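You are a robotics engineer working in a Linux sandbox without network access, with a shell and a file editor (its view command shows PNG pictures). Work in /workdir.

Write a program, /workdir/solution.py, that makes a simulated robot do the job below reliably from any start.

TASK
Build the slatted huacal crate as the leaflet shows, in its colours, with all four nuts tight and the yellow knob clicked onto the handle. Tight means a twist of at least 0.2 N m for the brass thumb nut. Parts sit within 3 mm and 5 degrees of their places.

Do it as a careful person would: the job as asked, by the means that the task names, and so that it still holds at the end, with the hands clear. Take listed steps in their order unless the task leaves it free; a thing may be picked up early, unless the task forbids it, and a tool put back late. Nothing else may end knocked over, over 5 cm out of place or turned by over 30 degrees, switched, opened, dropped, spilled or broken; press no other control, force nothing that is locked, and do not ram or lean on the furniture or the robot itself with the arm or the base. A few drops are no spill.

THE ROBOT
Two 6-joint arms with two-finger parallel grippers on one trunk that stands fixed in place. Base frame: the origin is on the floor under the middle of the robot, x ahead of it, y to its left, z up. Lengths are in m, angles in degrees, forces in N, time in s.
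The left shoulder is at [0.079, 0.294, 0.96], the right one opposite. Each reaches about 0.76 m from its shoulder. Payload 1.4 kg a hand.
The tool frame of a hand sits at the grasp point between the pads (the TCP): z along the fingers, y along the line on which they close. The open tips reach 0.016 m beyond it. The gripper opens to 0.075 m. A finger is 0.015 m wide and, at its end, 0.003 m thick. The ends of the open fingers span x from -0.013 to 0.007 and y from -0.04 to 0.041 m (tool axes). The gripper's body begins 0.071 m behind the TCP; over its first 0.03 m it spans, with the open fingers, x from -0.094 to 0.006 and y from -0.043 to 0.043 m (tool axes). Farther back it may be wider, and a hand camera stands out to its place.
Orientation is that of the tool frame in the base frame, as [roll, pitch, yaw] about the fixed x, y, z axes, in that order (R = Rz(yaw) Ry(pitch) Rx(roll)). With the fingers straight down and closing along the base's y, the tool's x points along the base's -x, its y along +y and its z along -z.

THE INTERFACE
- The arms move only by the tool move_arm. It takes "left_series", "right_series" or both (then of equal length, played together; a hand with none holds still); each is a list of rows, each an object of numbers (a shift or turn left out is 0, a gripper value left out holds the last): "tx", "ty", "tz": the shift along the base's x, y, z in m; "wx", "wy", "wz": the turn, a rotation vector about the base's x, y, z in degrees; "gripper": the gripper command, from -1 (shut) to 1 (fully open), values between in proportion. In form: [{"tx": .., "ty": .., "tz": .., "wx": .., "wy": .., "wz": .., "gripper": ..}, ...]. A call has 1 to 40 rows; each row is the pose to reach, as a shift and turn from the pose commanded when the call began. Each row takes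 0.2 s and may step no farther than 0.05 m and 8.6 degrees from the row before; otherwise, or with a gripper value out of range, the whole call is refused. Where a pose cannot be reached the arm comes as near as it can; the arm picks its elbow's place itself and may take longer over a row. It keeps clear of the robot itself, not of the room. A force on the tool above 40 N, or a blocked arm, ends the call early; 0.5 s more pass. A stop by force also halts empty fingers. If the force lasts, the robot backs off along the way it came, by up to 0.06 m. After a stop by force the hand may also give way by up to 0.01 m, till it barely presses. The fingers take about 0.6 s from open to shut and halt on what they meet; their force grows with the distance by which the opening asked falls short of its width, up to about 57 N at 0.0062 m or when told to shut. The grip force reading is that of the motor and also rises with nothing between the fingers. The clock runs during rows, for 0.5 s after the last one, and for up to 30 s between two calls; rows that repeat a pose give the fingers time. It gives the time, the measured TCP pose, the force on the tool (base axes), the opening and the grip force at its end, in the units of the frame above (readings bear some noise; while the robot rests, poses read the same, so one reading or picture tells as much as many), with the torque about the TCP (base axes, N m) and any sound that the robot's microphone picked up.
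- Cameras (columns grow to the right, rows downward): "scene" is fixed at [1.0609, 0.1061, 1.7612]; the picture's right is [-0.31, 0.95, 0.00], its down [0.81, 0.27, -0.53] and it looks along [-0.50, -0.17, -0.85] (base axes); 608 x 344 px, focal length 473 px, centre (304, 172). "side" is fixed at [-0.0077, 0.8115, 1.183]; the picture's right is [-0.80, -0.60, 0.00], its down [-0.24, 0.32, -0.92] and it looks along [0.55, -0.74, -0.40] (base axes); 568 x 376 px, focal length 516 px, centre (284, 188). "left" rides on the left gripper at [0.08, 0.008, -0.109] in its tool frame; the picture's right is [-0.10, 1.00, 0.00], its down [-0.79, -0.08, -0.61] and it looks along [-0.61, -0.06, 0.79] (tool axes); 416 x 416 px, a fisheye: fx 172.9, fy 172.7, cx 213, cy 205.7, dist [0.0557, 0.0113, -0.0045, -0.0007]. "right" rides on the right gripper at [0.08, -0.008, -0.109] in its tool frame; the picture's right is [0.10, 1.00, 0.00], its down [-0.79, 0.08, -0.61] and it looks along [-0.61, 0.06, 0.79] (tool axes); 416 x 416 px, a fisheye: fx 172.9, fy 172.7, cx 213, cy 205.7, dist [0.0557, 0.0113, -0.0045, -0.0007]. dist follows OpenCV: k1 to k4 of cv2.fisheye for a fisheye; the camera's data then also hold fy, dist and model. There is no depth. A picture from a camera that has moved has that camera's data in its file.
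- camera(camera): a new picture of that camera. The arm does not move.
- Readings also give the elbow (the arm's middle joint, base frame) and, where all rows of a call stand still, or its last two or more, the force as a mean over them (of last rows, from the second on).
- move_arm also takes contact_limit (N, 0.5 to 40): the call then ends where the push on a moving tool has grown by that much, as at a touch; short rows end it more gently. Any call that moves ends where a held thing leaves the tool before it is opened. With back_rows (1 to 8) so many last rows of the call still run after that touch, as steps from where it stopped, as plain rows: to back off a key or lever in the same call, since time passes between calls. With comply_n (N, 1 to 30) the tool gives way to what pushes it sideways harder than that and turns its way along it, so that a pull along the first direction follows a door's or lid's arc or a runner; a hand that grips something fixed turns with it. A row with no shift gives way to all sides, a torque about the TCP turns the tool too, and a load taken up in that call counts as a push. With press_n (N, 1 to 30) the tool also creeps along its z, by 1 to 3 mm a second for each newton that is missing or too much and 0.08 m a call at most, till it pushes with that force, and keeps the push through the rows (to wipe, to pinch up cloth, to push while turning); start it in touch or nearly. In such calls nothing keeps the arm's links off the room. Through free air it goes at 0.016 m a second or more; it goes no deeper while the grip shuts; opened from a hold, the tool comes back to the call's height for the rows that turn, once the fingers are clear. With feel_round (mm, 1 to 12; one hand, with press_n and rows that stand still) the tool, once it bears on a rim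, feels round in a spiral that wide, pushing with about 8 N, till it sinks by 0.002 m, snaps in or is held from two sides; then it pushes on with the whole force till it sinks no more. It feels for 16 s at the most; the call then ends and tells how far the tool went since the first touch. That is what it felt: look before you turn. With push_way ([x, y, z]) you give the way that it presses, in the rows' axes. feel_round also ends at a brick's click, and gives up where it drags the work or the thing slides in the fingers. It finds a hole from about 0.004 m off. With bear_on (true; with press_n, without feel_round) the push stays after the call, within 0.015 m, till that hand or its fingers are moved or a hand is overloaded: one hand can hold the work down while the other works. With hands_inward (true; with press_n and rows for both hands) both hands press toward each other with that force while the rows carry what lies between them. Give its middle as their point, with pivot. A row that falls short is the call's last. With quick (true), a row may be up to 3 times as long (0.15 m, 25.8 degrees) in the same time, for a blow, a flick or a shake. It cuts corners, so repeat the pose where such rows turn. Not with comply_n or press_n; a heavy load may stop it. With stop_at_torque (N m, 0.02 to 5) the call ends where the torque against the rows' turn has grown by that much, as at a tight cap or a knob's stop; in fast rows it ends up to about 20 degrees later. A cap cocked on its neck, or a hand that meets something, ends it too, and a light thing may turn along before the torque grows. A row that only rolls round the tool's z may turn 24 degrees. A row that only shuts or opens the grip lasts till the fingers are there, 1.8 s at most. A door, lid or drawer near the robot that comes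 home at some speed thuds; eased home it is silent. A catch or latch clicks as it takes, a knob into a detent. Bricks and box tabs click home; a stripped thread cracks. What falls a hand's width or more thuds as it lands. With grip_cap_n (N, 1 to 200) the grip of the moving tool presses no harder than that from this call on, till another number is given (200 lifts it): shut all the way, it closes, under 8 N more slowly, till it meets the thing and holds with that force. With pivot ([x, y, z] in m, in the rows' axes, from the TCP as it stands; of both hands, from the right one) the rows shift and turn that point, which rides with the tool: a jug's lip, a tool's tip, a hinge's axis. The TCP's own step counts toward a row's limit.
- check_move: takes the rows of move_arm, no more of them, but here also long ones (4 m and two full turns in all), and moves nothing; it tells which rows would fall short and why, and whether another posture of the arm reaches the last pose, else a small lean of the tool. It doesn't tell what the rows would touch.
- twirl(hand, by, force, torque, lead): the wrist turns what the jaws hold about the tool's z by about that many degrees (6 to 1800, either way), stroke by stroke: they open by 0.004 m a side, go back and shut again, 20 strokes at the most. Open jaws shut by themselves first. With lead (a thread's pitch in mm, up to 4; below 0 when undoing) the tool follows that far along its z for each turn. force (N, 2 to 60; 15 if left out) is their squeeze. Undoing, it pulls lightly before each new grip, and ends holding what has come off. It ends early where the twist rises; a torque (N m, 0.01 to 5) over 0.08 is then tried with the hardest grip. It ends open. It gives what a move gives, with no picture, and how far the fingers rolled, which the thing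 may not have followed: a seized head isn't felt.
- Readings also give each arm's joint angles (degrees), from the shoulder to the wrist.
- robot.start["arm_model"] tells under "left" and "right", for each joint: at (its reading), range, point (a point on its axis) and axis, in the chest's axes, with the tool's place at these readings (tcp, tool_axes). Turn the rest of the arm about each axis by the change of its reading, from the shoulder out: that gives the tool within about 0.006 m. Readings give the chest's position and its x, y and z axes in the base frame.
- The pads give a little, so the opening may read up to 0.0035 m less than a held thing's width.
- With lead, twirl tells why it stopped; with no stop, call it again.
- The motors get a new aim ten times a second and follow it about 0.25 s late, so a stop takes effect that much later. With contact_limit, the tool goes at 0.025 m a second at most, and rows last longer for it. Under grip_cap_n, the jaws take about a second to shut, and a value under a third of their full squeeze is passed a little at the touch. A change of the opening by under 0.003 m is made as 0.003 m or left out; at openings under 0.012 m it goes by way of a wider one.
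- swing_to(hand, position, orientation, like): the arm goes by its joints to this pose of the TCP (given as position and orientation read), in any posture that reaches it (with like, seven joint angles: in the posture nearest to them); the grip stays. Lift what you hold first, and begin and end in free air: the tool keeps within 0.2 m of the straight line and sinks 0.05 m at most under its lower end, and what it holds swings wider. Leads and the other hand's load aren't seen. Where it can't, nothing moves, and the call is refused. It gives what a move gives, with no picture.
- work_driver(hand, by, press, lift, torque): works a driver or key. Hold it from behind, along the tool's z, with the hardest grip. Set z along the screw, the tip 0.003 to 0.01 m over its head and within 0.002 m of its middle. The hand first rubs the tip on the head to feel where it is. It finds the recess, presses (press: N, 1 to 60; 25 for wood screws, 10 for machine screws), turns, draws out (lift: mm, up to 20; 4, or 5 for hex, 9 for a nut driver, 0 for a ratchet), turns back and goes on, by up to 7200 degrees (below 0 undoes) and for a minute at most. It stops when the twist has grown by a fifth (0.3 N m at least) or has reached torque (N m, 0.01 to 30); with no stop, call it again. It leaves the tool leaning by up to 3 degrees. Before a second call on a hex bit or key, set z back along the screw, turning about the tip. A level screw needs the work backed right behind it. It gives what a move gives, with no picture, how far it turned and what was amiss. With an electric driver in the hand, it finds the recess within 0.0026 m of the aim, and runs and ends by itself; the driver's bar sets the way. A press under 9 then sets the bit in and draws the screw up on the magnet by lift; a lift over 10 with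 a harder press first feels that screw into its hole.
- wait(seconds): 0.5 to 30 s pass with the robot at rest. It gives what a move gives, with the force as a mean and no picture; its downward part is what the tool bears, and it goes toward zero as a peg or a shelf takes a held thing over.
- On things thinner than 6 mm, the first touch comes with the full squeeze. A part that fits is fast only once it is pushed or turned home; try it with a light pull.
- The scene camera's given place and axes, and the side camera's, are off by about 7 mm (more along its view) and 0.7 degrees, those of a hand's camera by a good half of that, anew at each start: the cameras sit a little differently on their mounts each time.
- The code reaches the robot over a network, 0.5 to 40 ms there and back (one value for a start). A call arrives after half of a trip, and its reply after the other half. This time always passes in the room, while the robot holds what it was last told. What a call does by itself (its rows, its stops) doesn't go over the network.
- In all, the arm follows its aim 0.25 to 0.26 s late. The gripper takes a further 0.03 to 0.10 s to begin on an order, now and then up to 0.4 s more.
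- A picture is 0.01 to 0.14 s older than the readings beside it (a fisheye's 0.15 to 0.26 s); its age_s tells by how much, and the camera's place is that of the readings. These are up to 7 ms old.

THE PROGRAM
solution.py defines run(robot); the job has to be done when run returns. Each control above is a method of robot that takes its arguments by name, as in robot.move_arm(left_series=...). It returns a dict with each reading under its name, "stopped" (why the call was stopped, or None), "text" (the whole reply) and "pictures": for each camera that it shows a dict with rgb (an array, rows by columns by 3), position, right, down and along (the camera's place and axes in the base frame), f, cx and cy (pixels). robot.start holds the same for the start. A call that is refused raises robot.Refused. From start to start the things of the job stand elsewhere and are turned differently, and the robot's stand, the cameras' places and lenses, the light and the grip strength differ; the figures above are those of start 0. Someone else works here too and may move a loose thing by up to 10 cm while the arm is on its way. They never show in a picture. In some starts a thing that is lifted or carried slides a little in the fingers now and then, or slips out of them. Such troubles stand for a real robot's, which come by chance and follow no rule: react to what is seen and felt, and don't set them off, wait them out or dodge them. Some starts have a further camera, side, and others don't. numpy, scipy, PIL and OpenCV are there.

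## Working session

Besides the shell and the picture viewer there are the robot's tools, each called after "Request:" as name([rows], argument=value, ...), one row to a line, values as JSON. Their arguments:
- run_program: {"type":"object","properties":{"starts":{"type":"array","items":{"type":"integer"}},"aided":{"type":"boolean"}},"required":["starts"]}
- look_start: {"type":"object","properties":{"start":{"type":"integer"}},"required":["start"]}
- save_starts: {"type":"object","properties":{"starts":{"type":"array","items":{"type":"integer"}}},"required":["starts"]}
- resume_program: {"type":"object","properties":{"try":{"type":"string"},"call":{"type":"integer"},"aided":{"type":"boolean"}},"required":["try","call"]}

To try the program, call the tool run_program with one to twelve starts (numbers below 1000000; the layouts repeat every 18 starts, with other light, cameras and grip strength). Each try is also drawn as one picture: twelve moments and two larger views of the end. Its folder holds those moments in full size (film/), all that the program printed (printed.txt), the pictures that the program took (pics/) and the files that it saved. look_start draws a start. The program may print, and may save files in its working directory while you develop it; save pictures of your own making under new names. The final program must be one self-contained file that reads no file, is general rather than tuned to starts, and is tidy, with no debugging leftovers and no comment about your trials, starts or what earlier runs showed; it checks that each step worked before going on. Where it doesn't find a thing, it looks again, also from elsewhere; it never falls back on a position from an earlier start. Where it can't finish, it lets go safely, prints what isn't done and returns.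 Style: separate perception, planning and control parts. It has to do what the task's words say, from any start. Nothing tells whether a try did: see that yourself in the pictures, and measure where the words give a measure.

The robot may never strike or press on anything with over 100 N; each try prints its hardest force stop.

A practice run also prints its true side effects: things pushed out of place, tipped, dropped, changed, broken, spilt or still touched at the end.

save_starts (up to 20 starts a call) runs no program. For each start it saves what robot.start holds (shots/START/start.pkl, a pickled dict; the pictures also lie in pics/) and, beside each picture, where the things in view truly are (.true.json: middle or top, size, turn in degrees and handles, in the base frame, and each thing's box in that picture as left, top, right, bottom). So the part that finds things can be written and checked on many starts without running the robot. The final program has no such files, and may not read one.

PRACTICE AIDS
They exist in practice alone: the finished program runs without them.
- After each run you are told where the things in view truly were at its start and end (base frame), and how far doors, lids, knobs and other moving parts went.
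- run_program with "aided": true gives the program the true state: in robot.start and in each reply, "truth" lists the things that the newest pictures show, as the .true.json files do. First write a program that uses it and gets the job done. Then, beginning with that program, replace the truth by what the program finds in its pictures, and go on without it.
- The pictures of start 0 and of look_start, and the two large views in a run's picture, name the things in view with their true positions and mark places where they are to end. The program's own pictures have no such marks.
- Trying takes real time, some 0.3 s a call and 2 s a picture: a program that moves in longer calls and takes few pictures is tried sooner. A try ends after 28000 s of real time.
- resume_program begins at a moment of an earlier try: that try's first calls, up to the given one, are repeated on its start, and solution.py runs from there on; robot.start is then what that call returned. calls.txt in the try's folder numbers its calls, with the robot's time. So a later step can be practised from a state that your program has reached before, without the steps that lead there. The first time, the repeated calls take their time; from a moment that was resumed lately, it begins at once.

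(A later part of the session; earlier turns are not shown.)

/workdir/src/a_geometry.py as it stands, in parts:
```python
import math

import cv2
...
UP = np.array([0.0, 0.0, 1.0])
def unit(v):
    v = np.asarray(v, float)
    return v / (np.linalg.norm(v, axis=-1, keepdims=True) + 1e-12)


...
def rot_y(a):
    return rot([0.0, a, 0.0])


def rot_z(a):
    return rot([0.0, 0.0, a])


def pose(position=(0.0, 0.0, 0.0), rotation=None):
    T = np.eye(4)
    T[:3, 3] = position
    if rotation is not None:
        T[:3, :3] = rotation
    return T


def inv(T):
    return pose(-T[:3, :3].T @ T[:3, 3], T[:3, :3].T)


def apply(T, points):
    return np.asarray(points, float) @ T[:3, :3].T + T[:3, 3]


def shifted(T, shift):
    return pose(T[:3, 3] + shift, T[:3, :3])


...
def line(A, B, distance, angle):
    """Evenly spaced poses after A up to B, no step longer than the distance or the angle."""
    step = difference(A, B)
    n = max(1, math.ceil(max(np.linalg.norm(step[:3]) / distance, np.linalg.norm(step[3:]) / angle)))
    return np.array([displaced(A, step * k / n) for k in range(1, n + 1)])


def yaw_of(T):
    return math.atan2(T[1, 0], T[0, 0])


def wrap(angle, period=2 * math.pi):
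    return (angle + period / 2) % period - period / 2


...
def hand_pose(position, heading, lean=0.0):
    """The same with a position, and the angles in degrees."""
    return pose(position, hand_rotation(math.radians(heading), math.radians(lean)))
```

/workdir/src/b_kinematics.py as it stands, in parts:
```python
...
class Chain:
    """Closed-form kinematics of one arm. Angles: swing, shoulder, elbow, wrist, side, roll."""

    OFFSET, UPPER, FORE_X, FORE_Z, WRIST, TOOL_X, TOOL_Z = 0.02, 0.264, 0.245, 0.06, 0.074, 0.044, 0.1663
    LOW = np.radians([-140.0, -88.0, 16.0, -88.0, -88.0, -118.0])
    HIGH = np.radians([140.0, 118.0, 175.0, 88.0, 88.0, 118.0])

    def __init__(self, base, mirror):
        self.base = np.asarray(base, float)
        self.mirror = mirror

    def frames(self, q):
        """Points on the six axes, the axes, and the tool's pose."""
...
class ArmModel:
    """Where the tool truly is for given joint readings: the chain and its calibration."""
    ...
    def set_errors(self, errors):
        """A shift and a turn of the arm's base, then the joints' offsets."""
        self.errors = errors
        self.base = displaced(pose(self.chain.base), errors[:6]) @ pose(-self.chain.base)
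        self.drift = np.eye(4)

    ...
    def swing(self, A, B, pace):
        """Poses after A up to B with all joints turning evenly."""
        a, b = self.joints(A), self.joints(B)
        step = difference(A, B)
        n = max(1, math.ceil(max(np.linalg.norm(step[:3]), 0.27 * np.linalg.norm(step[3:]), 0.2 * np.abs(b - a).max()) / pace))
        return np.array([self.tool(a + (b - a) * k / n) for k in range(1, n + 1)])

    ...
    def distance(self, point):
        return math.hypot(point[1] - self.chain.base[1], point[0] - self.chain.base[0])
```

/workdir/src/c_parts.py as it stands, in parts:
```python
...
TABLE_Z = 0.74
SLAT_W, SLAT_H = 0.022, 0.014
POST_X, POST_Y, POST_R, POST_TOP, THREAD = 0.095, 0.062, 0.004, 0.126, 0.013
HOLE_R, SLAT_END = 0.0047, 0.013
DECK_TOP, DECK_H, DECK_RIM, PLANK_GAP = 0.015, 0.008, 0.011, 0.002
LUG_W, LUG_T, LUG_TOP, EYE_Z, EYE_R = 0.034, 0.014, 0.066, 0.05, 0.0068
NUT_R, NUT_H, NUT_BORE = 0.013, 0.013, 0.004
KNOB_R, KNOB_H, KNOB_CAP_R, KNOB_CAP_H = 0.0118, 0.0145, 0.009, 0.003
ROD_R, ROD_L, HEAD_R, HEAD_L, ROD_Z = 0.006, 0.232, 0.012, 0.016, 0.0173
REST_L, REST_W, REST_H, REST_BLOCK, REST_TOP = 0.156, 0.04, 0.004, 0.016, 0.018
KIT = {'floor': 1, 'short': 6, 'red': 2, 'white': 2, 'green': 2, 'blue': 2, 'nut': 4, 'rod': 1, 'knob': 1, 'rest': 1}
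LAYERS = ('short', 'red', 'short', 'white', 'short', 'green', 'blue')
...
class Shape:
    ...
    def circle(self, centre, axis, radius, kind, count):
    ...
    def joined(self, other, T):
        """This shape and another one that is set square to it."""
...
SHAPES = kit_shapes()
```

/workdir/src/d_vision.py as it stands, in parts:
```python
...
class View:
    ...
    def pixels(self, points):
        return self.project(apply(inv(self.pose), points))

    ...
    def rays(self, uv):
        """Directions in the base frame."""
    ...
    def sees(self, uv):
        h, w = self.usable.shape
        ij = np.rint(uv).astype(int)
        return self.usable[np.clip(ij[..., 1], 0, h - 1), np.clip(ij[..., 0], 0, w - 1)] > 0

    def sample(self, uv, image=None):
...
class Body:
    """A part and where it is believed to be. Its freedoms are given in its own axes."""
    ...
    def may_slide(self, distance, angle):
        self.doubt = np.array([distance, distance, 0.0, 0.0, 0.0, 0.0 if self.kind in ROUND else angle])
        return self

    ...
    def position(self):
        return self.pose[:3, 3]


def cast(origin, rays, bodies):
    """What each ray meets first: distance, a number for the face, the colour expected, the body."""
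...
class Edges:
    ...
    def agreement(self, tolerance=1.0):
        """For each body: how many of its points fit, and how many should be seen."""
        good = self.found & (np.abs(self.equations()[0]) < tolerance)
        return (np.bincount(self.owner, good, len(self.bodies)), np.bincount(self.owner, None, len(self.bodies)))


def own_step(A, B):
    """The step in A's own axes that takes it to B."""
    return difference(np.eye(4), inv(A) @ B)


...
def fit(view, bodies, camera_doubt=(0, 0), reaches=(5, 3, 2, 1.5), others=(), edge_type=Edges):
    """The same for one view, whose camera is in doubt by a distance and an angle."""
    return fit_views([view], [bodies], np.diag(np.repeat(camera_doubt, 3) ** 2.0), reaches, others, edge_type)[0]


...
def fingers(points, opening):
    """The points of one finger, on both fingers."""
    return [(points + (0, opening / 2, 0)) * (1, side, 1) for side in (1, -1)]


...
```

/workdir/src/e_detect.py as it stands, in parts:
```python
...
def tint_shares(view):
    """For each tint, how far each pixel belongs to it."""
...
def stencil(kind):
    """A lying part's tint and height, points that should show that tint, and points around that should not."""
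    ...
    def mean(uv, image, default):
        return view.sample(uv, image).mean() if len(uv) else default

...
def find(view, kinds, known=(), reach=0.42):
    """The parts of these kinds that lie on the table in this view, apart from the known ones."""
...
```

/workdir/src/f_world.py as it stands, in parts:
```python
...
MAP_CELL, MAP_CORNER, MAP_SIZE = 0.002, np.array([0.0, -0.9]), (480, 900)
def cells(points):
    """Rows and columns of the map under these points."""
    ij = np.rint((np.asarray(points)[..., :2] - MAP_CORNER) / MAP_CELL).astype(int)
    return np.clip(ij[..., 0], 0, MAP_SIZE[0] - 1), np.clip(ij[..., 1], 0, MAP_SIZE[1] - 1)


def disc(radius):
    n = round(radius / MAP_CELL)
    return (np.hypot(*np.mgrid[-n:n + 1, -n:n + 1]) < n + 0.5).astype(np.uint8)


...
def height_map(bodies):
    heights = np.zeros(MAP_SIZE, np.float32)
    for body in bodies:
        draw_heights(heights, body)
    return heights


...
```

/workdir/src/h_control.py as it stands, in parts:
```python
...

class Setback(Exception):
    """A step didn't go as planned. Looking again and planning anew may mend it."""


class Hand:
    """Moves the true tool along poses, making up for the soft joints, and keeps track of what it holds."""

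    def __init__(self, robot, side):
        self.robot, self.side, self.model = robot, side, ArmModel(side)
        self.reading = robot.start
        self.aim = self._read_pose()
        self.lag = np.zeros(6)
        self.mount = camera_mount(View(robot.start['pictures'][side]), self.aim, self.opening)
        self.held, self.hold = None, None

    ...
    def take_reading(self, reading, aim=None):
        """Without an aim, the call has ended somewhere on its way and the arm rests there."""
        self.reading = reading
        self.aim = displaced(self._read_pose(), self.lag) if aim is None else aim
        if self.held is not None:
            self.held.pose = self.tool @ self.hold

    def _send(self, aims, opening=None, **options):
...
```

```bash
cd /workdir && cat >> src/f_world.py <<'EOF'


# --------------------------------------------------------------------------------------
# Perception: keeping track of the parts
# --------------------------------------------------------------------------------------

POSTS = np.array([(x, y, 0.0) for x in (POST_X, -POST_X) for y in (POST_Y, -POST_Y)])
HALF_TURN = pose(rotation=rot_z(math.pi))


def slat_places(layer):
    """The two places of a layer's slats on the floor."""
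    z = DECK_TOP + layer * SLAT_H
    if layer % 2:
        return [pose((0, y, z)) for y in (POST_Y, -POST_Y)]
    return [pose((x, 0, z), rot_z(math.pi / 2)) for x in (POST_X, -POST_X)]


class Crate(Body):
    """The floor with all that has been put on it."""

    def __init__(self, T):
        super().__init__('floor', T)
        self.parts = []

    def add(self, kind, place):
        self.parts.append((kind, place))
        self.shape = self.shape.joined(SHAPES[kind], place)

    def free(self, places):
        return [T for T in places if all(np.linalg.norm(T[:3, 3] - taken[:3, 3]) > 0.005 for _, taken in self.parts)]


class Scene:
    """What is believed to be where, checked against every new picture."""

    def __init__(self, bodies, table, clutter):
        self.crate = Crate(next(b.pose for b in bodies if b.kind == 'floor'))
        self.loose = [b for b in bodies if b.kind != 'floor']
        self.table, self.clutter = table, clutter

    @property
    def bodies(self):
        return [self.crate] + self.loose

    def of_kind(self, kind):
        return [b for b in self.loose if b.kind == kind]

    def missing(self):
        kinds = [b.kind for b in self.bodies] + [kind for kind, _ in self.crate.parts]
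        return [kind for kind in KIT if kinds.count(kind) < KIT[kind]]

    def look(self, hand, focus=None):
        """Fix the hand's pose by the parts in view, and their poses and that of its load by the hand."""
        view = hand.view()
        expected, load = view.pose.copy(), [body for body, _ in hand.load]
        near = [b for b in self.bodies if b not in load and np.linalg.norm(b.position - expected[:3, 3]) < 0.3 + b.shape.radius]
        for body in near:
            body.may_slide(*((0.005, 0.05) if body in (focus, self.crate) else (0.001, 0.01)))
        doubtful = []
        if near:
            matched, shown = fit(view, near, (0.002, 0.007), (7, 4, 2.5, 1.5, 1.5), load).agreement()
            hand.correct(view.pose @ inv(expected))
            doubtful = [b for b, m, n in zip(near, matched, shown) if n >= 14 and m < 0.45 * n]
            log('    look', hand.robot.n, (own_step(expected, view.pose)[:3] * 1e3).round(1), np.degrees(np.linalg.norm(own_step(expected, view.pose)[3:])).round(2), ' '.join('%s%s%d/%d' % ('*' * (b is focus), b.kind[:3], m, n) for b, m, n in zip(near, matched, shown) if b in (focus, self.crate) or b in doubtful))  # dev
        if load:
            self._look_at_load(hand, view, near)
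        for body in doubtful:
            self._look_for(view, body)
        return view

    def _look_at_load(self, hand, view, others):
        body, hold = hand.load[0]
        riders = [b for b, _ in hand.load[1:]]
        across = np.abs(hold[1, :3]) > 0.7
        body.doubt = np.r_[np.where(across, 0.0005, 0.003), np.where(across, 0.05, 0.008)]
        best = None
        for slide, sag in ((0, 0), (0.008, 0), (-0.008, 0), (0, 0.1), (0, -0.1), (0.016, 0), (-0.016, 0), (0, 0.2), (0, -0.2)):
            body.pose = hand.tool @ pose(rotation=rot_y(sag)) @ hold @ pose((slide, 0, 0))
            matched, shown = fit(view, [body], reaches=(6, 4, 2.5, 1.5, 1.5), others=others + riders).agreement()
            if best is None or matched[0] > 1.15 * best[0]:
                best = matched[0], shown[0], body.pose
            if best[0] >= 0.65 * best[1]:
                break
        log('      load %d/%d' % best[:2], (own_step(hand.tool @ hold, best[2])[:3] * 1e3).round(1), np.degrees(own_step(hand.tool @ hold, best[2])[3:]).round(1))  # dev
        change = inv(hand.tool) @ best[2] @ inv(hold) if best[0] >= 0.4 * best[1] else np.eye(4)
        hand.carry([(b, change @ T) for b, T in hand.load])

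    def _look_for(self, view, body):
        """A part doesn't look as it should: it may have been moved, or be gone from there."""
        others = [b for b in self.bodies if b is not body]
        found = find(view, [body.kind], others, 0.35) if not (body is self.crate and self.crate.parts) else []
        if found:
            body.pose = min(found, key=lambda b: np.linalg.norm(b.position - body.position)).pose
            log('      refound', body.kind, body.position)  # dev
        elif body is not self.crate and bare_share(view, body, others) > 0.4:
            self.loose.remove(body)
            log('      gone', body.kind, body.position)  # dev


def bare_share(view, body, others):
    """How much of where the body would be seen shows the table instead."""
    _, height, inside, _ = stencil(body.kind)
    uv = view.pixels(apply(body.pose, np.column_stack([inside, np.full(len(inside), height)])))
    uv = uv[view.sees(uv) & (cast(view.pose[:3, 3], view.rays(uv), [body] + others)[3] == 0)]
    return view.sample(uv, tint_shares(view)['table']).mean() if len(uv) > 3 else math.nan
EOF
cat > src/g_plan.py <<'EOF'


# --------------------------------------------------------------------------------------
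# Planning: room for the hand
# --------------------------------------------------------------------------------------

JOINT_MARGIN = math.radians(5)
CLEARANCES = ((0.002, 0.0), (0.006, 0.004), (0.014, 0.012))
SHOULDER_BAR_X, SHOULDER_BAR_Z = 0.125, 0.9
HOVER = 0.045


class Setback(Exception):
    """A step didn't go as planned. Looking again and planning anew may mend it."""


def spread(a, b, spacing):
    a, b = np.asarray(a, float), np.asarray(b, float)
    return np.linspace(a, b, 1 + math.ceil(np.linalg.norm(b - a) / spacing))


@functools.lru_cache(None)
def hand_points(opening):
    """Points on the underside of the hand, and which of the clearances each one needs."""
    finger = np.array([(7, 23, -60), (7, 11, -26), (7, 6.3, -14), (7, 2.8, 6), (7, 1, 14), (4.5, 0.5, 16), (-5, 0.5, 16),
                       (-14, 2.8, 6), (-31, 6.3, -14), (-41, 11, -26), (-56, 19, -44), (-94, 23, -56)]) / 1000
    outer = np.vstack([spread(a, b, 0.005) for a, b in zip(finger, finger[1:])])
    points = fingers(np.vstack([spread(p * (1, 0, 1), p, 0.007) for p in outer]), opening)
    for y in np.linspace(-0.045, 0.045, 10):
        points += [spread((-0.094, y, -0.06), (0.008, y, -0.06), 0.009), spread((0.008, y, -0.06), (0.008, y, -0.087), 0.009)]
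    for a in np.linspace(-1.6, 1.6, 9):
        x, y = 0.029 * math.cos(a) - 0.044, 0.029 * math.sin(a)
        points.append(spread((x, y, -0.09), (x, y, -0.2), 0.01))
    for y in (-0.008, 0.008):
        points.append(spread((-0.015, 0, -0.107), (0.075, y, -0.107), 0.007))
        points.append(np.mgrid[-1:2, -1:2, -1:2].reshape(3, -1).T * 0.011 @ rot_y(-0.66).T + (0.086, y, -0.117))
    points = np.vstack(points)
    return points, (points[:, 2] < -0.012).astype(int)


def outline_points(shape):
    """Points along all edges of a shape and under its cylinders."""
    below = [spread(c - half * axis, c + half * axis, 0.006) - r * UP * (1 - abs(axis[2])) for c, axis, r, half, *_ in shape.cylinders]
    return np.vstack([shape.edges[::2, :3], *below])


class Room:
    """Heights of all that stands on the table, widened by each of the clearances."""

    def __init__(self, scene, without=(), more=()):
        heights = height_map([b for b in scene.bodies if b not in without] + list(more))
        heights[scene.clutter] = np.maximum(heights[scene.clutter], 0.2)
        heights[:round(SHOULDER_BAR_X / MAP_CELL)] = SHOULDER_BAR_Z - TABLE_Z
        self.heights = np.array([cv2.dilate(heights, disc(aside)) + TABLE_Z + above for aside, above in CLEARANCES])

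    def clear(self, poses, points, levels):
        p = np.einsum('...ij,nj->...ni', poses[..., :3, :3], points, optimize=True) + poses[..., None, :3, 3]
        return (p[..., 2] >= self.heights[(np.minimum(levels, len(CLEARANCES) - 1), *cells(p))]).all(-1)

    def fits_hand(self, poses, opening, roomier=0):
        points, levels = hand_points(round(opening, 3))
        return self.clear(poses, points, levels + roomier)


def backed(poses, distance):
    """Tool poses drawn back, between straight up and along the fingers."""
    poses = np.array(poses)
    poses[..., :3, 3] += distance * unit(UP - poses[..., :3, 2])
    return poses


def reach_costs(model, poses):
    """Zero for poses well within the arm's range, infinite for those outside it."""
    margin = model.margin(poses)
    return np.where(margin > JOINT_MARGIN, np.maximum(0, 1 - margin / 0.4), np.inf)


def raised(model, T, height):
    """The nearest pose within reach that is at least this high and turned the same way."""
    outward = rot_z(model.bearing(T[:3, 3]))[:, 0]
    for shift in sorted(np.arange(-0.16, 0.1, 0.02), key=abs):
        candidate = shifted(T, outward * shift + UP * max(0.0, height - T[2, 3]))
        if model.margin(candidate) > JOINT_MARGIN / 2:
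            return candidate
    return None


def plan_route(hand, room, goal, opening):
    """The corners of the lowest way to the goal that keeps the hand and its load clear."""
    model, start = hand.model, hand.tool
    if model.margin(goal) < 0:
        raise Setback('a pose is out of reach')
    load = [apply(hold, outline_points(body.shape)) for body, hold in hand.load]

    def blocked(A, B, roomier):
        path = model.swing(A, B, 0.008)
        clear = room.fits_hand(path, opening, roomier)
        for points in load:
            clear &= room.clear(path, points, min(roomier, 1) * 2)
        return np.sum(~clear)

    options = []
    for height in np.arange(0.79, 1.04, 0.02):
        up, down = raised(model, start, height), raised(model, goal, height)
        if up is not None and down is not None and not blocked(up, down, 2):
            options.append((blocked(start, up, 0) + blocked(down, goal, 0), len(options), [up, down, goal]))
            if options[-1][0] == 0:
                break
    if not options:
        raise Setback('there is no free way')
    return min(options)[2]


# --------------------------------------------------------------------------------------
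# Planning: grasps
# --------------------------------------------------------------------------------------

TIP_CORNERS = np.array([(0.007, 0, 0.014), (0.0045, 0, 0.016), (-0.005, 0, 0.016)])
PAD = np.array([0.0, 0.0, 0.010])
LEANS = (0, 10, 18, 25, 32, 39, 45)


class Grasps:
    """Ways to hold one kind of part: tool poses in its frame, its width there, and a cost for each."""

    def __init__(self, rows):
        self.poses, self.widths, self.costs = (np.array(column) for column in zip(*rows))

    @staticmethod
    def at(x, low, heading, lean):
        """The pads meet the part at x, and the fingertips end this high over its underside."""
        T = hand_pose((0, 0, 0), heading, lean)
        return shifted(T, (x, 0, 0) - apply(T, PAD) * (1, 1, 0) + UP * (low - apply(T, TIP_CORNERS)[:, 2].min()))


def bar_grasps(half, extra_cost=0.0):
    offsets = np.r_[-half - 0.003, np.arange(0.062 - half, -half + 0.008, -0.014), np.arange(0.076 - half, 0.02, 0.014)]
    return [(Grasps.at(end * s, 0.002, 90 - 90 * end, lean), SLAT_W, extra_cost + 8 * abs(s) + abs(lean - 20) / 100)
            for end in (1, -1) for s in offsets for lean in LEANS]


def round_grasps(width, leans):
    return [(Grasps.at(0, 0.002, heading, lean), width, abs(lean) / 100) for heading in range(0, 360, 15) for lean in leans]


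def kit_grasps():
    grasps = {kind: bar_grasps(POST_X) for kind in ('red', 'white', 'green')}
    grasps['short'] = bar_grasps(POST_Y)
    grasps['blue'] = [(Grasps.at(0, LUG_TOP - 0.026, heading, lean), LUG_W if heading % 180 else LUG_T, abs(lean - 15) / 100)
                      for heading in (0, 90, 180, 270) for lean in LEANS]
    grasps['nut'] = round_grasps(2 * NUT_R, LEANS)
    grasps['knob'] = round_grasps(2 * KNOB_R, (-40, -30, -20, -10) + LEANS)
    grasps['rest'] = [(Grasps.at(x * (REST_L - REST_BLOCK) / 2, 0.003, heading, lean), REST_W, abs(lean - 15) / 100)
                      for x in (1, -1) for heading in (0, 180) for lean in LEANS]
    grasps['rod'] = [(Grasps.at((HEAD_L - ROD_L) / 2, ROD_Z - 0.009, 0, lean), 2 * HEAD_R, abs(lean - 30) / 100) for lean in LEANS]
    return {kind: Grasps(rows) for kind, rows in grasps.items()}


GRASPS = kit_grasps()
PLAY_NARROW, PLAY_WIDE = 0.009, 0.016


def grasp_costs(model, room, poses, widths):
    """What it costs to bring the open fingers to each of these tool poses; infinite where they can't get there."""
    costs = np.maximum(reach_costs(model, poses), reach_costs(model, backed(poses, HOVER)))
    for width in set(widths):
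        chosen = np.flatnonzero(np.isfinite(costs) & (widths == width))
        way = np.array([backed(poses[chosen], d) for d in (0, 0.015, 0.03, HOVER)])
        costs[chosen[~room.fits_hand(way, width + PLAY_NARROW).all(0)]] = np.inf
        costs[chosen] += 0.5 * ~room.fits_hand(way[0], width + PLAY_WIDE) + 0.3 * ~room.fits_hand(way[1], width + PLAY_WIDE, 1)
    return costs


def pick_costs(hand, scene, body):
    grasps = GRASPS[body.kind]
    riders = scene.of_kind('rod') if body.kind == 'rest' else []
    costs = grasps.costs + grasp_costs(hand.model, Room(scene, [body] + riders), body.pose @ grasps.poses, grasps.widths)
    return costs


def lowest_release(model, room, seat, grasp, width):
    """How far above its seat a slat held like this has to be let go, and the cost of the way there."""
    top = TABLE_Z + POST_TOP - seat[2, 3]
    lifts = np.r_[np.arange(0, top, 0.003), top + 0.012, top + 0.025]
    poses = np.array([shifted(seat @ grasp, UP * lift) for lift in lifts])
    cost = reach_costs(model, poses[[0, -1]]).max()
    if not np.isfinite(cost):
        return 0.0, cost
    blocked = np.flatnonzero(~room.fits_hand(poses, width + PLAY_NARROW))
    drop = lifts[blocked[-1]] + 0.003 if len(blocked) else 0.0
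    return drop, cost + 40 * drop if drop < min(0.035, top - 0.02) or not len(blocked) else np.inf


# --------------------------------------------------------------------------------------
# Planning: places to put things down
# --------------------------------------------------------------------------------------

def free_spots(scene, body, without, reserved):
    """Poses on the table at which the body would lie clear of everything and outside the reserved area."""
    taken = (height_map([b for b in scene.bodies if b not in without]) > 0) | scene.clutter | reserved
    taken = cv2.dilate(taken.astype(np.uint8), disc(0.02)) | cv2.dilate((~scene.table).astype(np.uint8), disc(0.014))
    footprint = np.vstack([apply(inv(body.pose) @ b.pose, outline_points(b.shape)) for b in without])
    footprint = np.unique(np.round(footprint * (1, 1, 0) / 0.004), axis=0) * 0.004
    x, y = np.mgrid[0.22:0.64:0.02, -0.64:0.65:0.02].reshape(2, -1)
    centres = np.column_stack([x, y, np.full(len(x), TABLE_Z)])
    centres = centres[taken[cells(centres)] == 0]
    spots = []
    for yaw in np.arange(24) * math.pi / 12:
        R = rot_z(yaw)
        spots += [pose(p, R) for p in centres[~taken[cells(centres[:, None] + footprint @ R.T)].any(1)]]
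    return np.array(spots).reshape(-1, 4, 4)


def plan_relay(scene, hands, body, wanted, reserved, ledges=()):
    """A hand, a grasp and a spot, so that afterwards one of the wanted (hand, tool pose, width) can take the body.

    Where there is no such spot, one that is nearer to a hand that is wanted."""
    grasps = GRASPS[body.kind]
    moved = [body] + (scene.of_kind('rod') if body.kind == 'rest' else [])
    room = Room(scene, moved)
    spots = np.concatenate([free_spots(scene, body, moved, reserved), np.reshape(ledges, (-1, 4, 4))])
    if not len(spots):
        return None
    homes = np.array([hand.model.chain.base[:2] + (0.34, 0) for hand in {hand for hand, _, _ in wanted}])
    away = np.linalg.norm(spots[:, None, :2, 3] - homes, axis=2).min(1)
    onward = np.array([reach_costs(hand.model, spots @ T) for hand, T, _ in wanted])
    must_leave = reserved[cells(apply(body.pose, body.shape.edges[:, :3]))].any()
    progress = must_leave | (away < np.linalg.norm(body.position[:2] - homes, axis=1).min() - 0.04)
    worth = np.minimum(onward.min(0), np.where(progress, 5, np.inf)) + 3 * away + np.linalg.norm(spots[:, :2, 3] - body.position[:2], axis=1)
    options = []
    for hand in hands:
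        costs = pick_costs(hand, scene, body)
        for g in np.argsort(costs)[:8]:
            total = costs[g] + worth + reach_costs(hand.model, spots @ grasps.poses[g])
            options += [(total[s], hand, g, s) for s in np.argsort(total)[:150] if np.isfinite(total[s])]
    for _, hand, g, s in sorted(options, key=lambda option: option[0]):
        takers = [(hand, grasps.poses[g], grasps.widths[g])] + ([wanted[onward[:, s].argmin()]] if np.isfinite(onward[:, s].min()) else [])
        if all(np.isfinite(grasp_costs(h.model, room, (spots[s] @ T)[None], np.array([w]))[0]) for h, T, w in takers):
            return hand, g, spots[s]
    return None


# --------------------------------------------------------------------------------------
# Planning: dragging things over the table
# --------------------------------------------------------------------------------------

POST_GRIP_Z = 0.078


def dragged(states, handles, shifts, gyration, steps=8):
    """States (x, y, yaw) that a thing passes when a point of it is pulled straight and it turns freely about that point."""
    x, y, yaw = np.moveaxis(np.asarray(states, float), -1, 0)
    r = (handles[..., 0] + 1j * handles[..., 1]) * np.exp(1j * yaw)
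    point, step = x + 1j * y + r, (shifts[..., 0] + 1j * shifts[..., 1]) / steps
    path = []
    for _ in range(steps):
        turn = (r.conjugate() * step).imag / (gyration ** 2 + np.abs(r) ** 2)
        point, r, yaw = point + step, r * np.exp(1j * turn), yaw + turn
        path.append(np.stack([(point - r).real, (point - r).imag, yaw], -1))
    return np.stack(path, -2)


def state_of(T):
    return np.array([T[0, 3], T[1, 3], yaw_of(T)])


def pose_of(state):
    return pose((state[0], state[1], TABLE_Z), rot_z(state[2]))


def rim(half_length, half_width):
    corners = [(half_length, half_width, 0), (-half_length, half_width, 0), (-half_length, -half_width, 0), (half_length, -half_width, 0)]
    return np.vstack([spread(a, b, 0.018) for a, b in zip(corners, corners[1:] + corners[:1])])


def placed(states, points):
    """Where points of a thing lie in each of its states."""
    z = (points[:, 0] + 1j * points[:, 1]) * np.exp(1j * states[..., 2:]) + states[..., :1] + 1j * states[..., 1:2]
    return np.stack([z.real, z.imag], -1)


DECK_OUTLINE = rim(POST_X + DECK_RIM, POST_Y + DECK_RIM)


def station_miss(states, station):
    """How far the floor is from its station, in units of what is allowed."""
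    return np.maximum(np.linalg.norm(states[..., :2] - station[:2], axis=-1) / 0.012,
                      np.abs(wrap(states[..., 2] - station[2], math.pi)) / 0.09)


def plan_floor_strokes(scene, hands, station):
    """Series of pulls at the posts that bring the floor to its station, best first: (post, shift, states passed) each."""
    in_the_way = cv2.dilate((height_map(scene.loose) > 0).astype(np.float32), disc(0.004))
    in_the_way += 30 * (scene.clutter | ~scene.table)
    bases = np.array([hand.model.chain.base[:2] for hand in hands])
    post, angle, length = (a.ravel() for a in np.meshgrid(range(4), np.arange(24) * math.pi / 12, (0.012, 0.025, 0.04, 0.06, 0.09, 0.12, 0.16)))
    shifts = length[:, None] * np.column_stack([np.cos(angle), np.sin(angle)])
    beam, done = [(0.0, state_of(scene.crate.pose), [])], []
    for _ in range(6):
        options = []
        for spent, state, strokes in beam:
            paths = dragged(state, POSTS[post], shifts, 0.1)
            start = placed(state, POSTS)[post]
            reach = np.maximum(*(np.linalg.norm(p[:, None] - bases, axis=2) for p in (start, start + shifts))).min(1)
            cost = spent + 1 + 3 * length + 30 * np.maximum(reach - 0.53, 0) + np.where(reach > 0.58, np.inf, 0)
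            cost += 0.1 * in_the_way[cells(placed(paths[:, 1::2], DECK_OUTLINE))].sum((1, 2))
            ends = paths[:, -1]
            left = 25 * np.linalg.norm(ends[:, :2] - station[:2], axis=1) + 2.5 * np.abs(wrap(ends[:, 2] - station[2], math.pi))
            options += [(cost[k] + left[k], cost[k], ends[k], strokes + [(post[k], shifts[k], paths[k])]) for k in np.argsort(cost + left)[:40]]
        options.sort(key=lambda option: option[0])
        done += [o for o in options if station_miss(o[2], station) < 0.7]
        distinct = {tuple(np.round(o[2] / (0.015, 0.015, 0.12))): o for o in options[::-1] if station_miss(o[2], station) >= 0.7}
        beam = [o[1:] for o in sorted(distinct.values(), key=lambda option: option[0])[:25]]
    return [o[3] for o in sorted(done, key=lambda option: option[0]) + options if np.isfinite(o[0])]


def plan_post_pull(scene, hands, post, shift, states):
    """A hand and its tool pose at the post, from where it can make this pull."""
    point = apply(scene.crate.pose, POSTS[post] + UP * POST_GRIP_Z)
    without_post = cv2.circle(np.ones(MAP_SIZE, np.uint8), tuple(int(c) for c in cells(point)[::-1]), 12, 0, -1) == 0
    rooms = [Room(scene), Room(scene, [scene.crate], [Body('floor', pose_of(states[-1]))])]
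    rooms[0].heights[:, without_post] = TABLE_Z + DECK_TOP
    rooms[1].heights[:, np.roll(without_post, np.rint(shift / MAP_CELL).astype(int), (0, 1))] = TABLE_Z + DECK_TOP
    options = []
    for hand in hands:
        bearing = math.degrees(hand.model.bearing(point + np.r_[shift, 0] / 2))
        turns = [(turn, lean) for turn in (0, 20, -20, 40, -40, 60, -60) for lean in (15, 25, 35)]
        poses = np.array([hand_pose(point, bearing + turn, lean) for turn, lean in turns])
        costs = np.array([abs(turn) / 200 + abs(lean - 25) / 100 for turn, lean in turns]) + hand.model.distance(point)
        for room, moved in zip(rooms, (poses, poses + pose(np.r_[shift, 0]) - np.eye(4))):
            costs += grasp_costs(hand.model, room, moved, np.full(len(poses), 0.02))
        options.append((costs.min(), hand, poses[costs.argmin()]))
    cost, hand, T = min(options, key=lambda option: option[0])
    return (hand, T) if np.isfinite(cost) else None


def plan_finger_drag(scene, hands, body):
    """A hand, its tool pose with the shut fingertips in a hole of a far slat, and a pull that brings the slat nearer."""
    room = Room(scene, [body])
    half = body.shape.holes[0][0][0]
    outline = rim(half + SLAT_END, SLAT_W / 2)
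    options = []
    for hand, end in itertools.product(hands, (half, -half)):
        point = apply(body.pose, (end, 0, SLAT_H))
        bearing = hand.model.bearing(point)
        for lean, roll, turn in itertools.product((25, 35, 45, 52, 60), (0, 60, -60, 90, -90), (0, 20, -20)):
            R = hand_pose(point, math.degrees(bearing) + turn, lean)[:3, :3] @ rot_z(math.radians(roll))
            corners = TIP_CORNERS @ R.T
            T = pose(point - corners[corners[:, 2].argmin()], R)
            cost = float(reach_costs(hand.model, T)) + lean / 100 + abs(roll) / 200 + abs(turn) / 100
            if np.isfinite(cost) and room.fits_hand(np.array([shifted(T, -0.004 * UP), backed(T, 0.02), backed(T, HOVER)]), 0.0).all():
                options.append((cost + 3 * hand.model.distance(point), hand, end, T))
    if not options:
        return None
    _, hand, end, T = min(options, key=lambda option: option[0])
    angle, length = (a.ravel() for a in np.meshgrid(hand.model.bearing(T[:3, 3]) + np.radians(np.arange(110, 251, 10)), np.arange(0.04, 0.17, 0.02)))
    shifts = length[:, None] * np.column_stack([np.cos(angle), np.sin(angle)])
    paths = dragged(state_of(body.pose), np.array([end, 0]), shifts, half / 2)
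    crowding = (room.heights[2][cells(placed(paths, outline))] > TABLE_Z + 0.02).mean(2)
    grasps = GRASPS[body.kind]
    costs = 3 * length + 3 * crowding.mean(1) + 10 * crowding[:, -1]
    for k, shift in enumerate(shifts):
        way = line(T, shifted(T, np.r_[shift, 0]), 0.01, 1)
        poses = pose_of(paths[k, -1]) @ grasps.poses
        if room.fits_hand(way, 0.0).all() and np.isfinite(reach_costs(hand.model, way).max()):
            costs[k] += min(3 + 10 * hand.model.distance(way[-1, :3, 3]), (grasps.costs + grasp_costs(hand.model, room, poses, grasps.widths)).min())
        else:
            costs[k] = np.inf
    return (hand, T, np.r_[shifts[costs.argmin()], 0]) if np.isfinite(costs.min()) else None
EOF
python - <<'EOF'
p='/workdir/src/a_geometry.py'; s=open(p).read()
s=s.replace('import math\n','import functools\nimport itertools\nimport math\n'); open(p,'w').write(s)
p='/workdir/src/b_kinematics.py'; s=open(p).read()
s=s.replace('-88.0, 16.0, -88.0','-88.0, 28.0, -88.0'); open(p,'w').write(s)
p='/workdir/src/h_control.py'; s=open(p).read()
a=s.index('class Setback'); b=s.index('class Hand'); s=s[:a]+s[b:]
s=s.replace("self.held, self.hold = None, None","self.load = []")
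s=s.replace('''        if self.held is not None:
            self.held.pose = self.tool @ self.hold
''','''        self.carry(self.load)

    def carry(self, load):
        """The bodies that go with the tool, each with its pose in the tool's frame; the gripped one first."""
        self.load = load
        for body, hold in load:
            body.pose = self.tool @ hold

    @property
    def hold(self):
        return self.load[0][1]

    def correct(self, change):
        self.model.drift = change @ self.model.drift
        self.carry(self.load)
''')
open(p,'w').write(s)
EOF
cat > tmp/mock.py <<'EOF'
exec(open('/workdir/tmp/dev.py').read())
log=print
class MH:
    def __init__(s,side): s.side=side; s.model=ArmModel(side); s.load=[]
def scene_of(s):
    d=pickle.load(open('/workdir/tmp/scenes.pkl','rb'))[s]; H=[MH('left'),MH('right')]
    for h,e in zip(H,d['errors']): h.model.set_errors(e)
    return Scene([Body(k,T) for k,T in d['bodies']],d['table'],d['other']),H
EOF
cat > tmp/t7.py <<'EOF'
exec(open('/workdir/tmp/mock.py').read())
sc,H=scene_of(0); H=[MH('left'),MH('right')]; sc.loose=[]
for X in (.37,.40):
  sc.crate=Crate(pose((X,0,TABLE_Z),rot_z(math.pi/2)))
  for layer,kind in enumerate(LAYERS):
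    for place in slat_places(layer):
        G=GRASPS[kind]; room=Room(sc); h=H[0]; res=[]
        for flip in (np.eye(4),):
            for g in range(len(G.poses)):
                d,c=lowest_release(h.model,room,sc.crate.pose@place@flip,G.poses[g],G.widths[g])
                if np.isfinite(c): res.append((c+G.costs[g],d,g))
        res.sort(); desc=lambda g:'s%d h%d l%d'%(apply(G.poses[g],PAD)[0]*1e3,np.degrees(yaw_of(sc.crate.pose@place@G.poses[g]@pose(rotation=rot_z(math.pi)))),round(np.degrees(np.arccos(-G.poses[g][2,2]))))
        if layer in (0,1,2,5,6): print(X,layer,(sc.crate.pose@place)[:2,3].round(2),len(res),' | '.join('%.2f d%d %s'%(c,d*1e3,desc(g)) for c,d,g in res[:4]), 'max lean',max([round(np.degrees(np.arccos(-G.poses[g][2,2]))) for c,d,g in res],default=0))
        sc.crate.add(kind,place)
EOF
python tmp/t7.py
```

```text
0.37 0 [0.37 0.1 ] 15 0.41 d9 s0 h0 l25 | 0.74 d18 s0 h0 l18 | 0.85 d18 s13 h0 l18 | 0.88 d18 s-13 h0 l25 max lean 45
0.37 0 [ 0.37 -0.1 ] 12 0.41 d9 s0 h0 l25 | 0.88 d18 s-13 h0 l25 | 1.07 d21 s-13 h0 l32 | 1.09 d18 s0 h0 l18 max lean 45
0.37 1 [0.31 0.  ] 46 0.06 d0 s5 h-90 l18 | 0.14 d0 s5 h-90 l10 | 0.17 d0 s19 h-90 l18 | 0.20 d0 s19 h-90 l25 max lean 45
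0.37 1 [ 0.43 -0.  ] 42 0.08 d0 s5 h-90 l18 | 0.17 d0 s19 h-90 l18 | 0.20 d0 s19 h-90 l25 | 0.28 d0 s33 h-90 l18 max lean 45
0.37 2 [0.37 0.1 ] 40 0.02 d0 s0 h0 l18 | 0.05 d0 s0 h0 l25 | 0.10 d0 s0 h0 l10 | 0.13 d0 s-13 h0 l18 max lean 45
0.37 2 [ 0.37 -0.1 ] 31 0.05 d0 s0 h0 l25 | 0.16 d0 s-13 h0 l25 | 0.23 d0 s-13 h0 l32 | 0.37 d0 s0 h0 l18 max lean 45
0.37 5 [0.31 0.  ] 56 0.06 d0 s5 h-90 l18 | 0.09 d0 s5 h-90 l25 | 0.09 d0 s-8 h-90 l18 | 0.12 d0 s-8 h-90 l25 max lean 45
0.37 5 [ 0.43 -0.  ] 52 0.08 d0 s5 h-90 l18 | 0.09 d0 s5 h-90 l25 | 0.12 d0 s-8 h-90 l25 | 0.16 d0 s5 h-90 l32 max lean 45
0.37 6 [0.37 0.1 ] 14 0.03 d0 s0 h-90 l18 | 0.03 d0 s0 h0 l18 | 0.05 d0 s0 h0 l10 | 0.10 d0 s0 h-90 l25 max lean 45
0.37 6 [ 0.37 -0.1 ] 8 0.10 d0 s0 h-90 l25 | 0.17 d0 s0 h-90 l32 | 0.17 d0 s0 h0 l32 | 0.24 d0 s0 h-90 l39 max lean 45
0.4 0 [0.4 0.1] 15 0.41 d9 s0 h0 l25 | 0.74 d18 s0 h0 l18 | 0.85 d18 s13 h0 l18 | 0.88 d18 s-13 h0 l25 max lean 45
0.4 0 [ 0.4 -0.1] 9 0.65 d9 s0 h0 l25 | 1.07 d21 s-13 h0 l32 | 1.37 d15 s65 h0 l45 | 1.42 d18 s-13 h0 l25 max lean 45
0.4 1 [0.34 0.  ] 49 0.06 d0 s5 h-90 l18 | 0.14 d0 s5 h-90 l10 | 0.17 d0 s19 h-90 l18 | 0.20 d0 s19 h-90 l25 max lean 45
0.4 1 [ 0.46 -0.  ] 40 0.20 d0 s19 h-90 l25 | 0.31 d0 s33 h-90 l25 | 0.33 d6 s5 h-90 l25 | 0.39 d0 s5 h-90 l18 max lean 45
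0.4 2 [0.4 0.1] 40 0.02 d0 s0 h0 l18 | 0.05 d0 s0 h0 l25 | 0.10 d0 s0 h0 l10 | 0.13 d0 s-13 h0 l18 max lean 45
0.4 2 [ 0.4 -0.1] 27 0.23 d0 s-13 h0 l32 | 0.29 d0 s0 h0 l25 | 0.48 d9 s0 h0 l32 | 0.64 d0 s65 h0 l32 max lean 45
0.4 5 [0.34 0.  ] 56 0.06 d0 s5 h-90 l18 | 0.09 d0 s5 h-90 l25 | 0.09 d0 s-8 h-90 l18 | 0.12 d0 s-8 h-90 l25 max lean 45
0.4 5 [ 0.46 -0.  ] 47 0.09 d0 s5 h-90 l25 | 0.12 d0 s-8 h-90 l25 | 0.16 d0 s5 h-90 l32 | 0.19 d0 s-8 h-90 l32 max lean 45
0.4 6 [0.4 0.1] 14 0.03 d0 s0 h0 l18 | 0.03 d0 s0 h-90 l18 | 0.10 d0 s0 h-90 l25 | 0.10 d0 s0 h0 l25 max lean 45
0.4 6 [ 0.4 -0.1] 7 0.17 d0 s0 h-90 l32 | 0.24 d0 s0 h-90 l39 | 0.24 d0 s0 h0 l39 | 0.29 d0 s0 h0 l32 max lean 45
```

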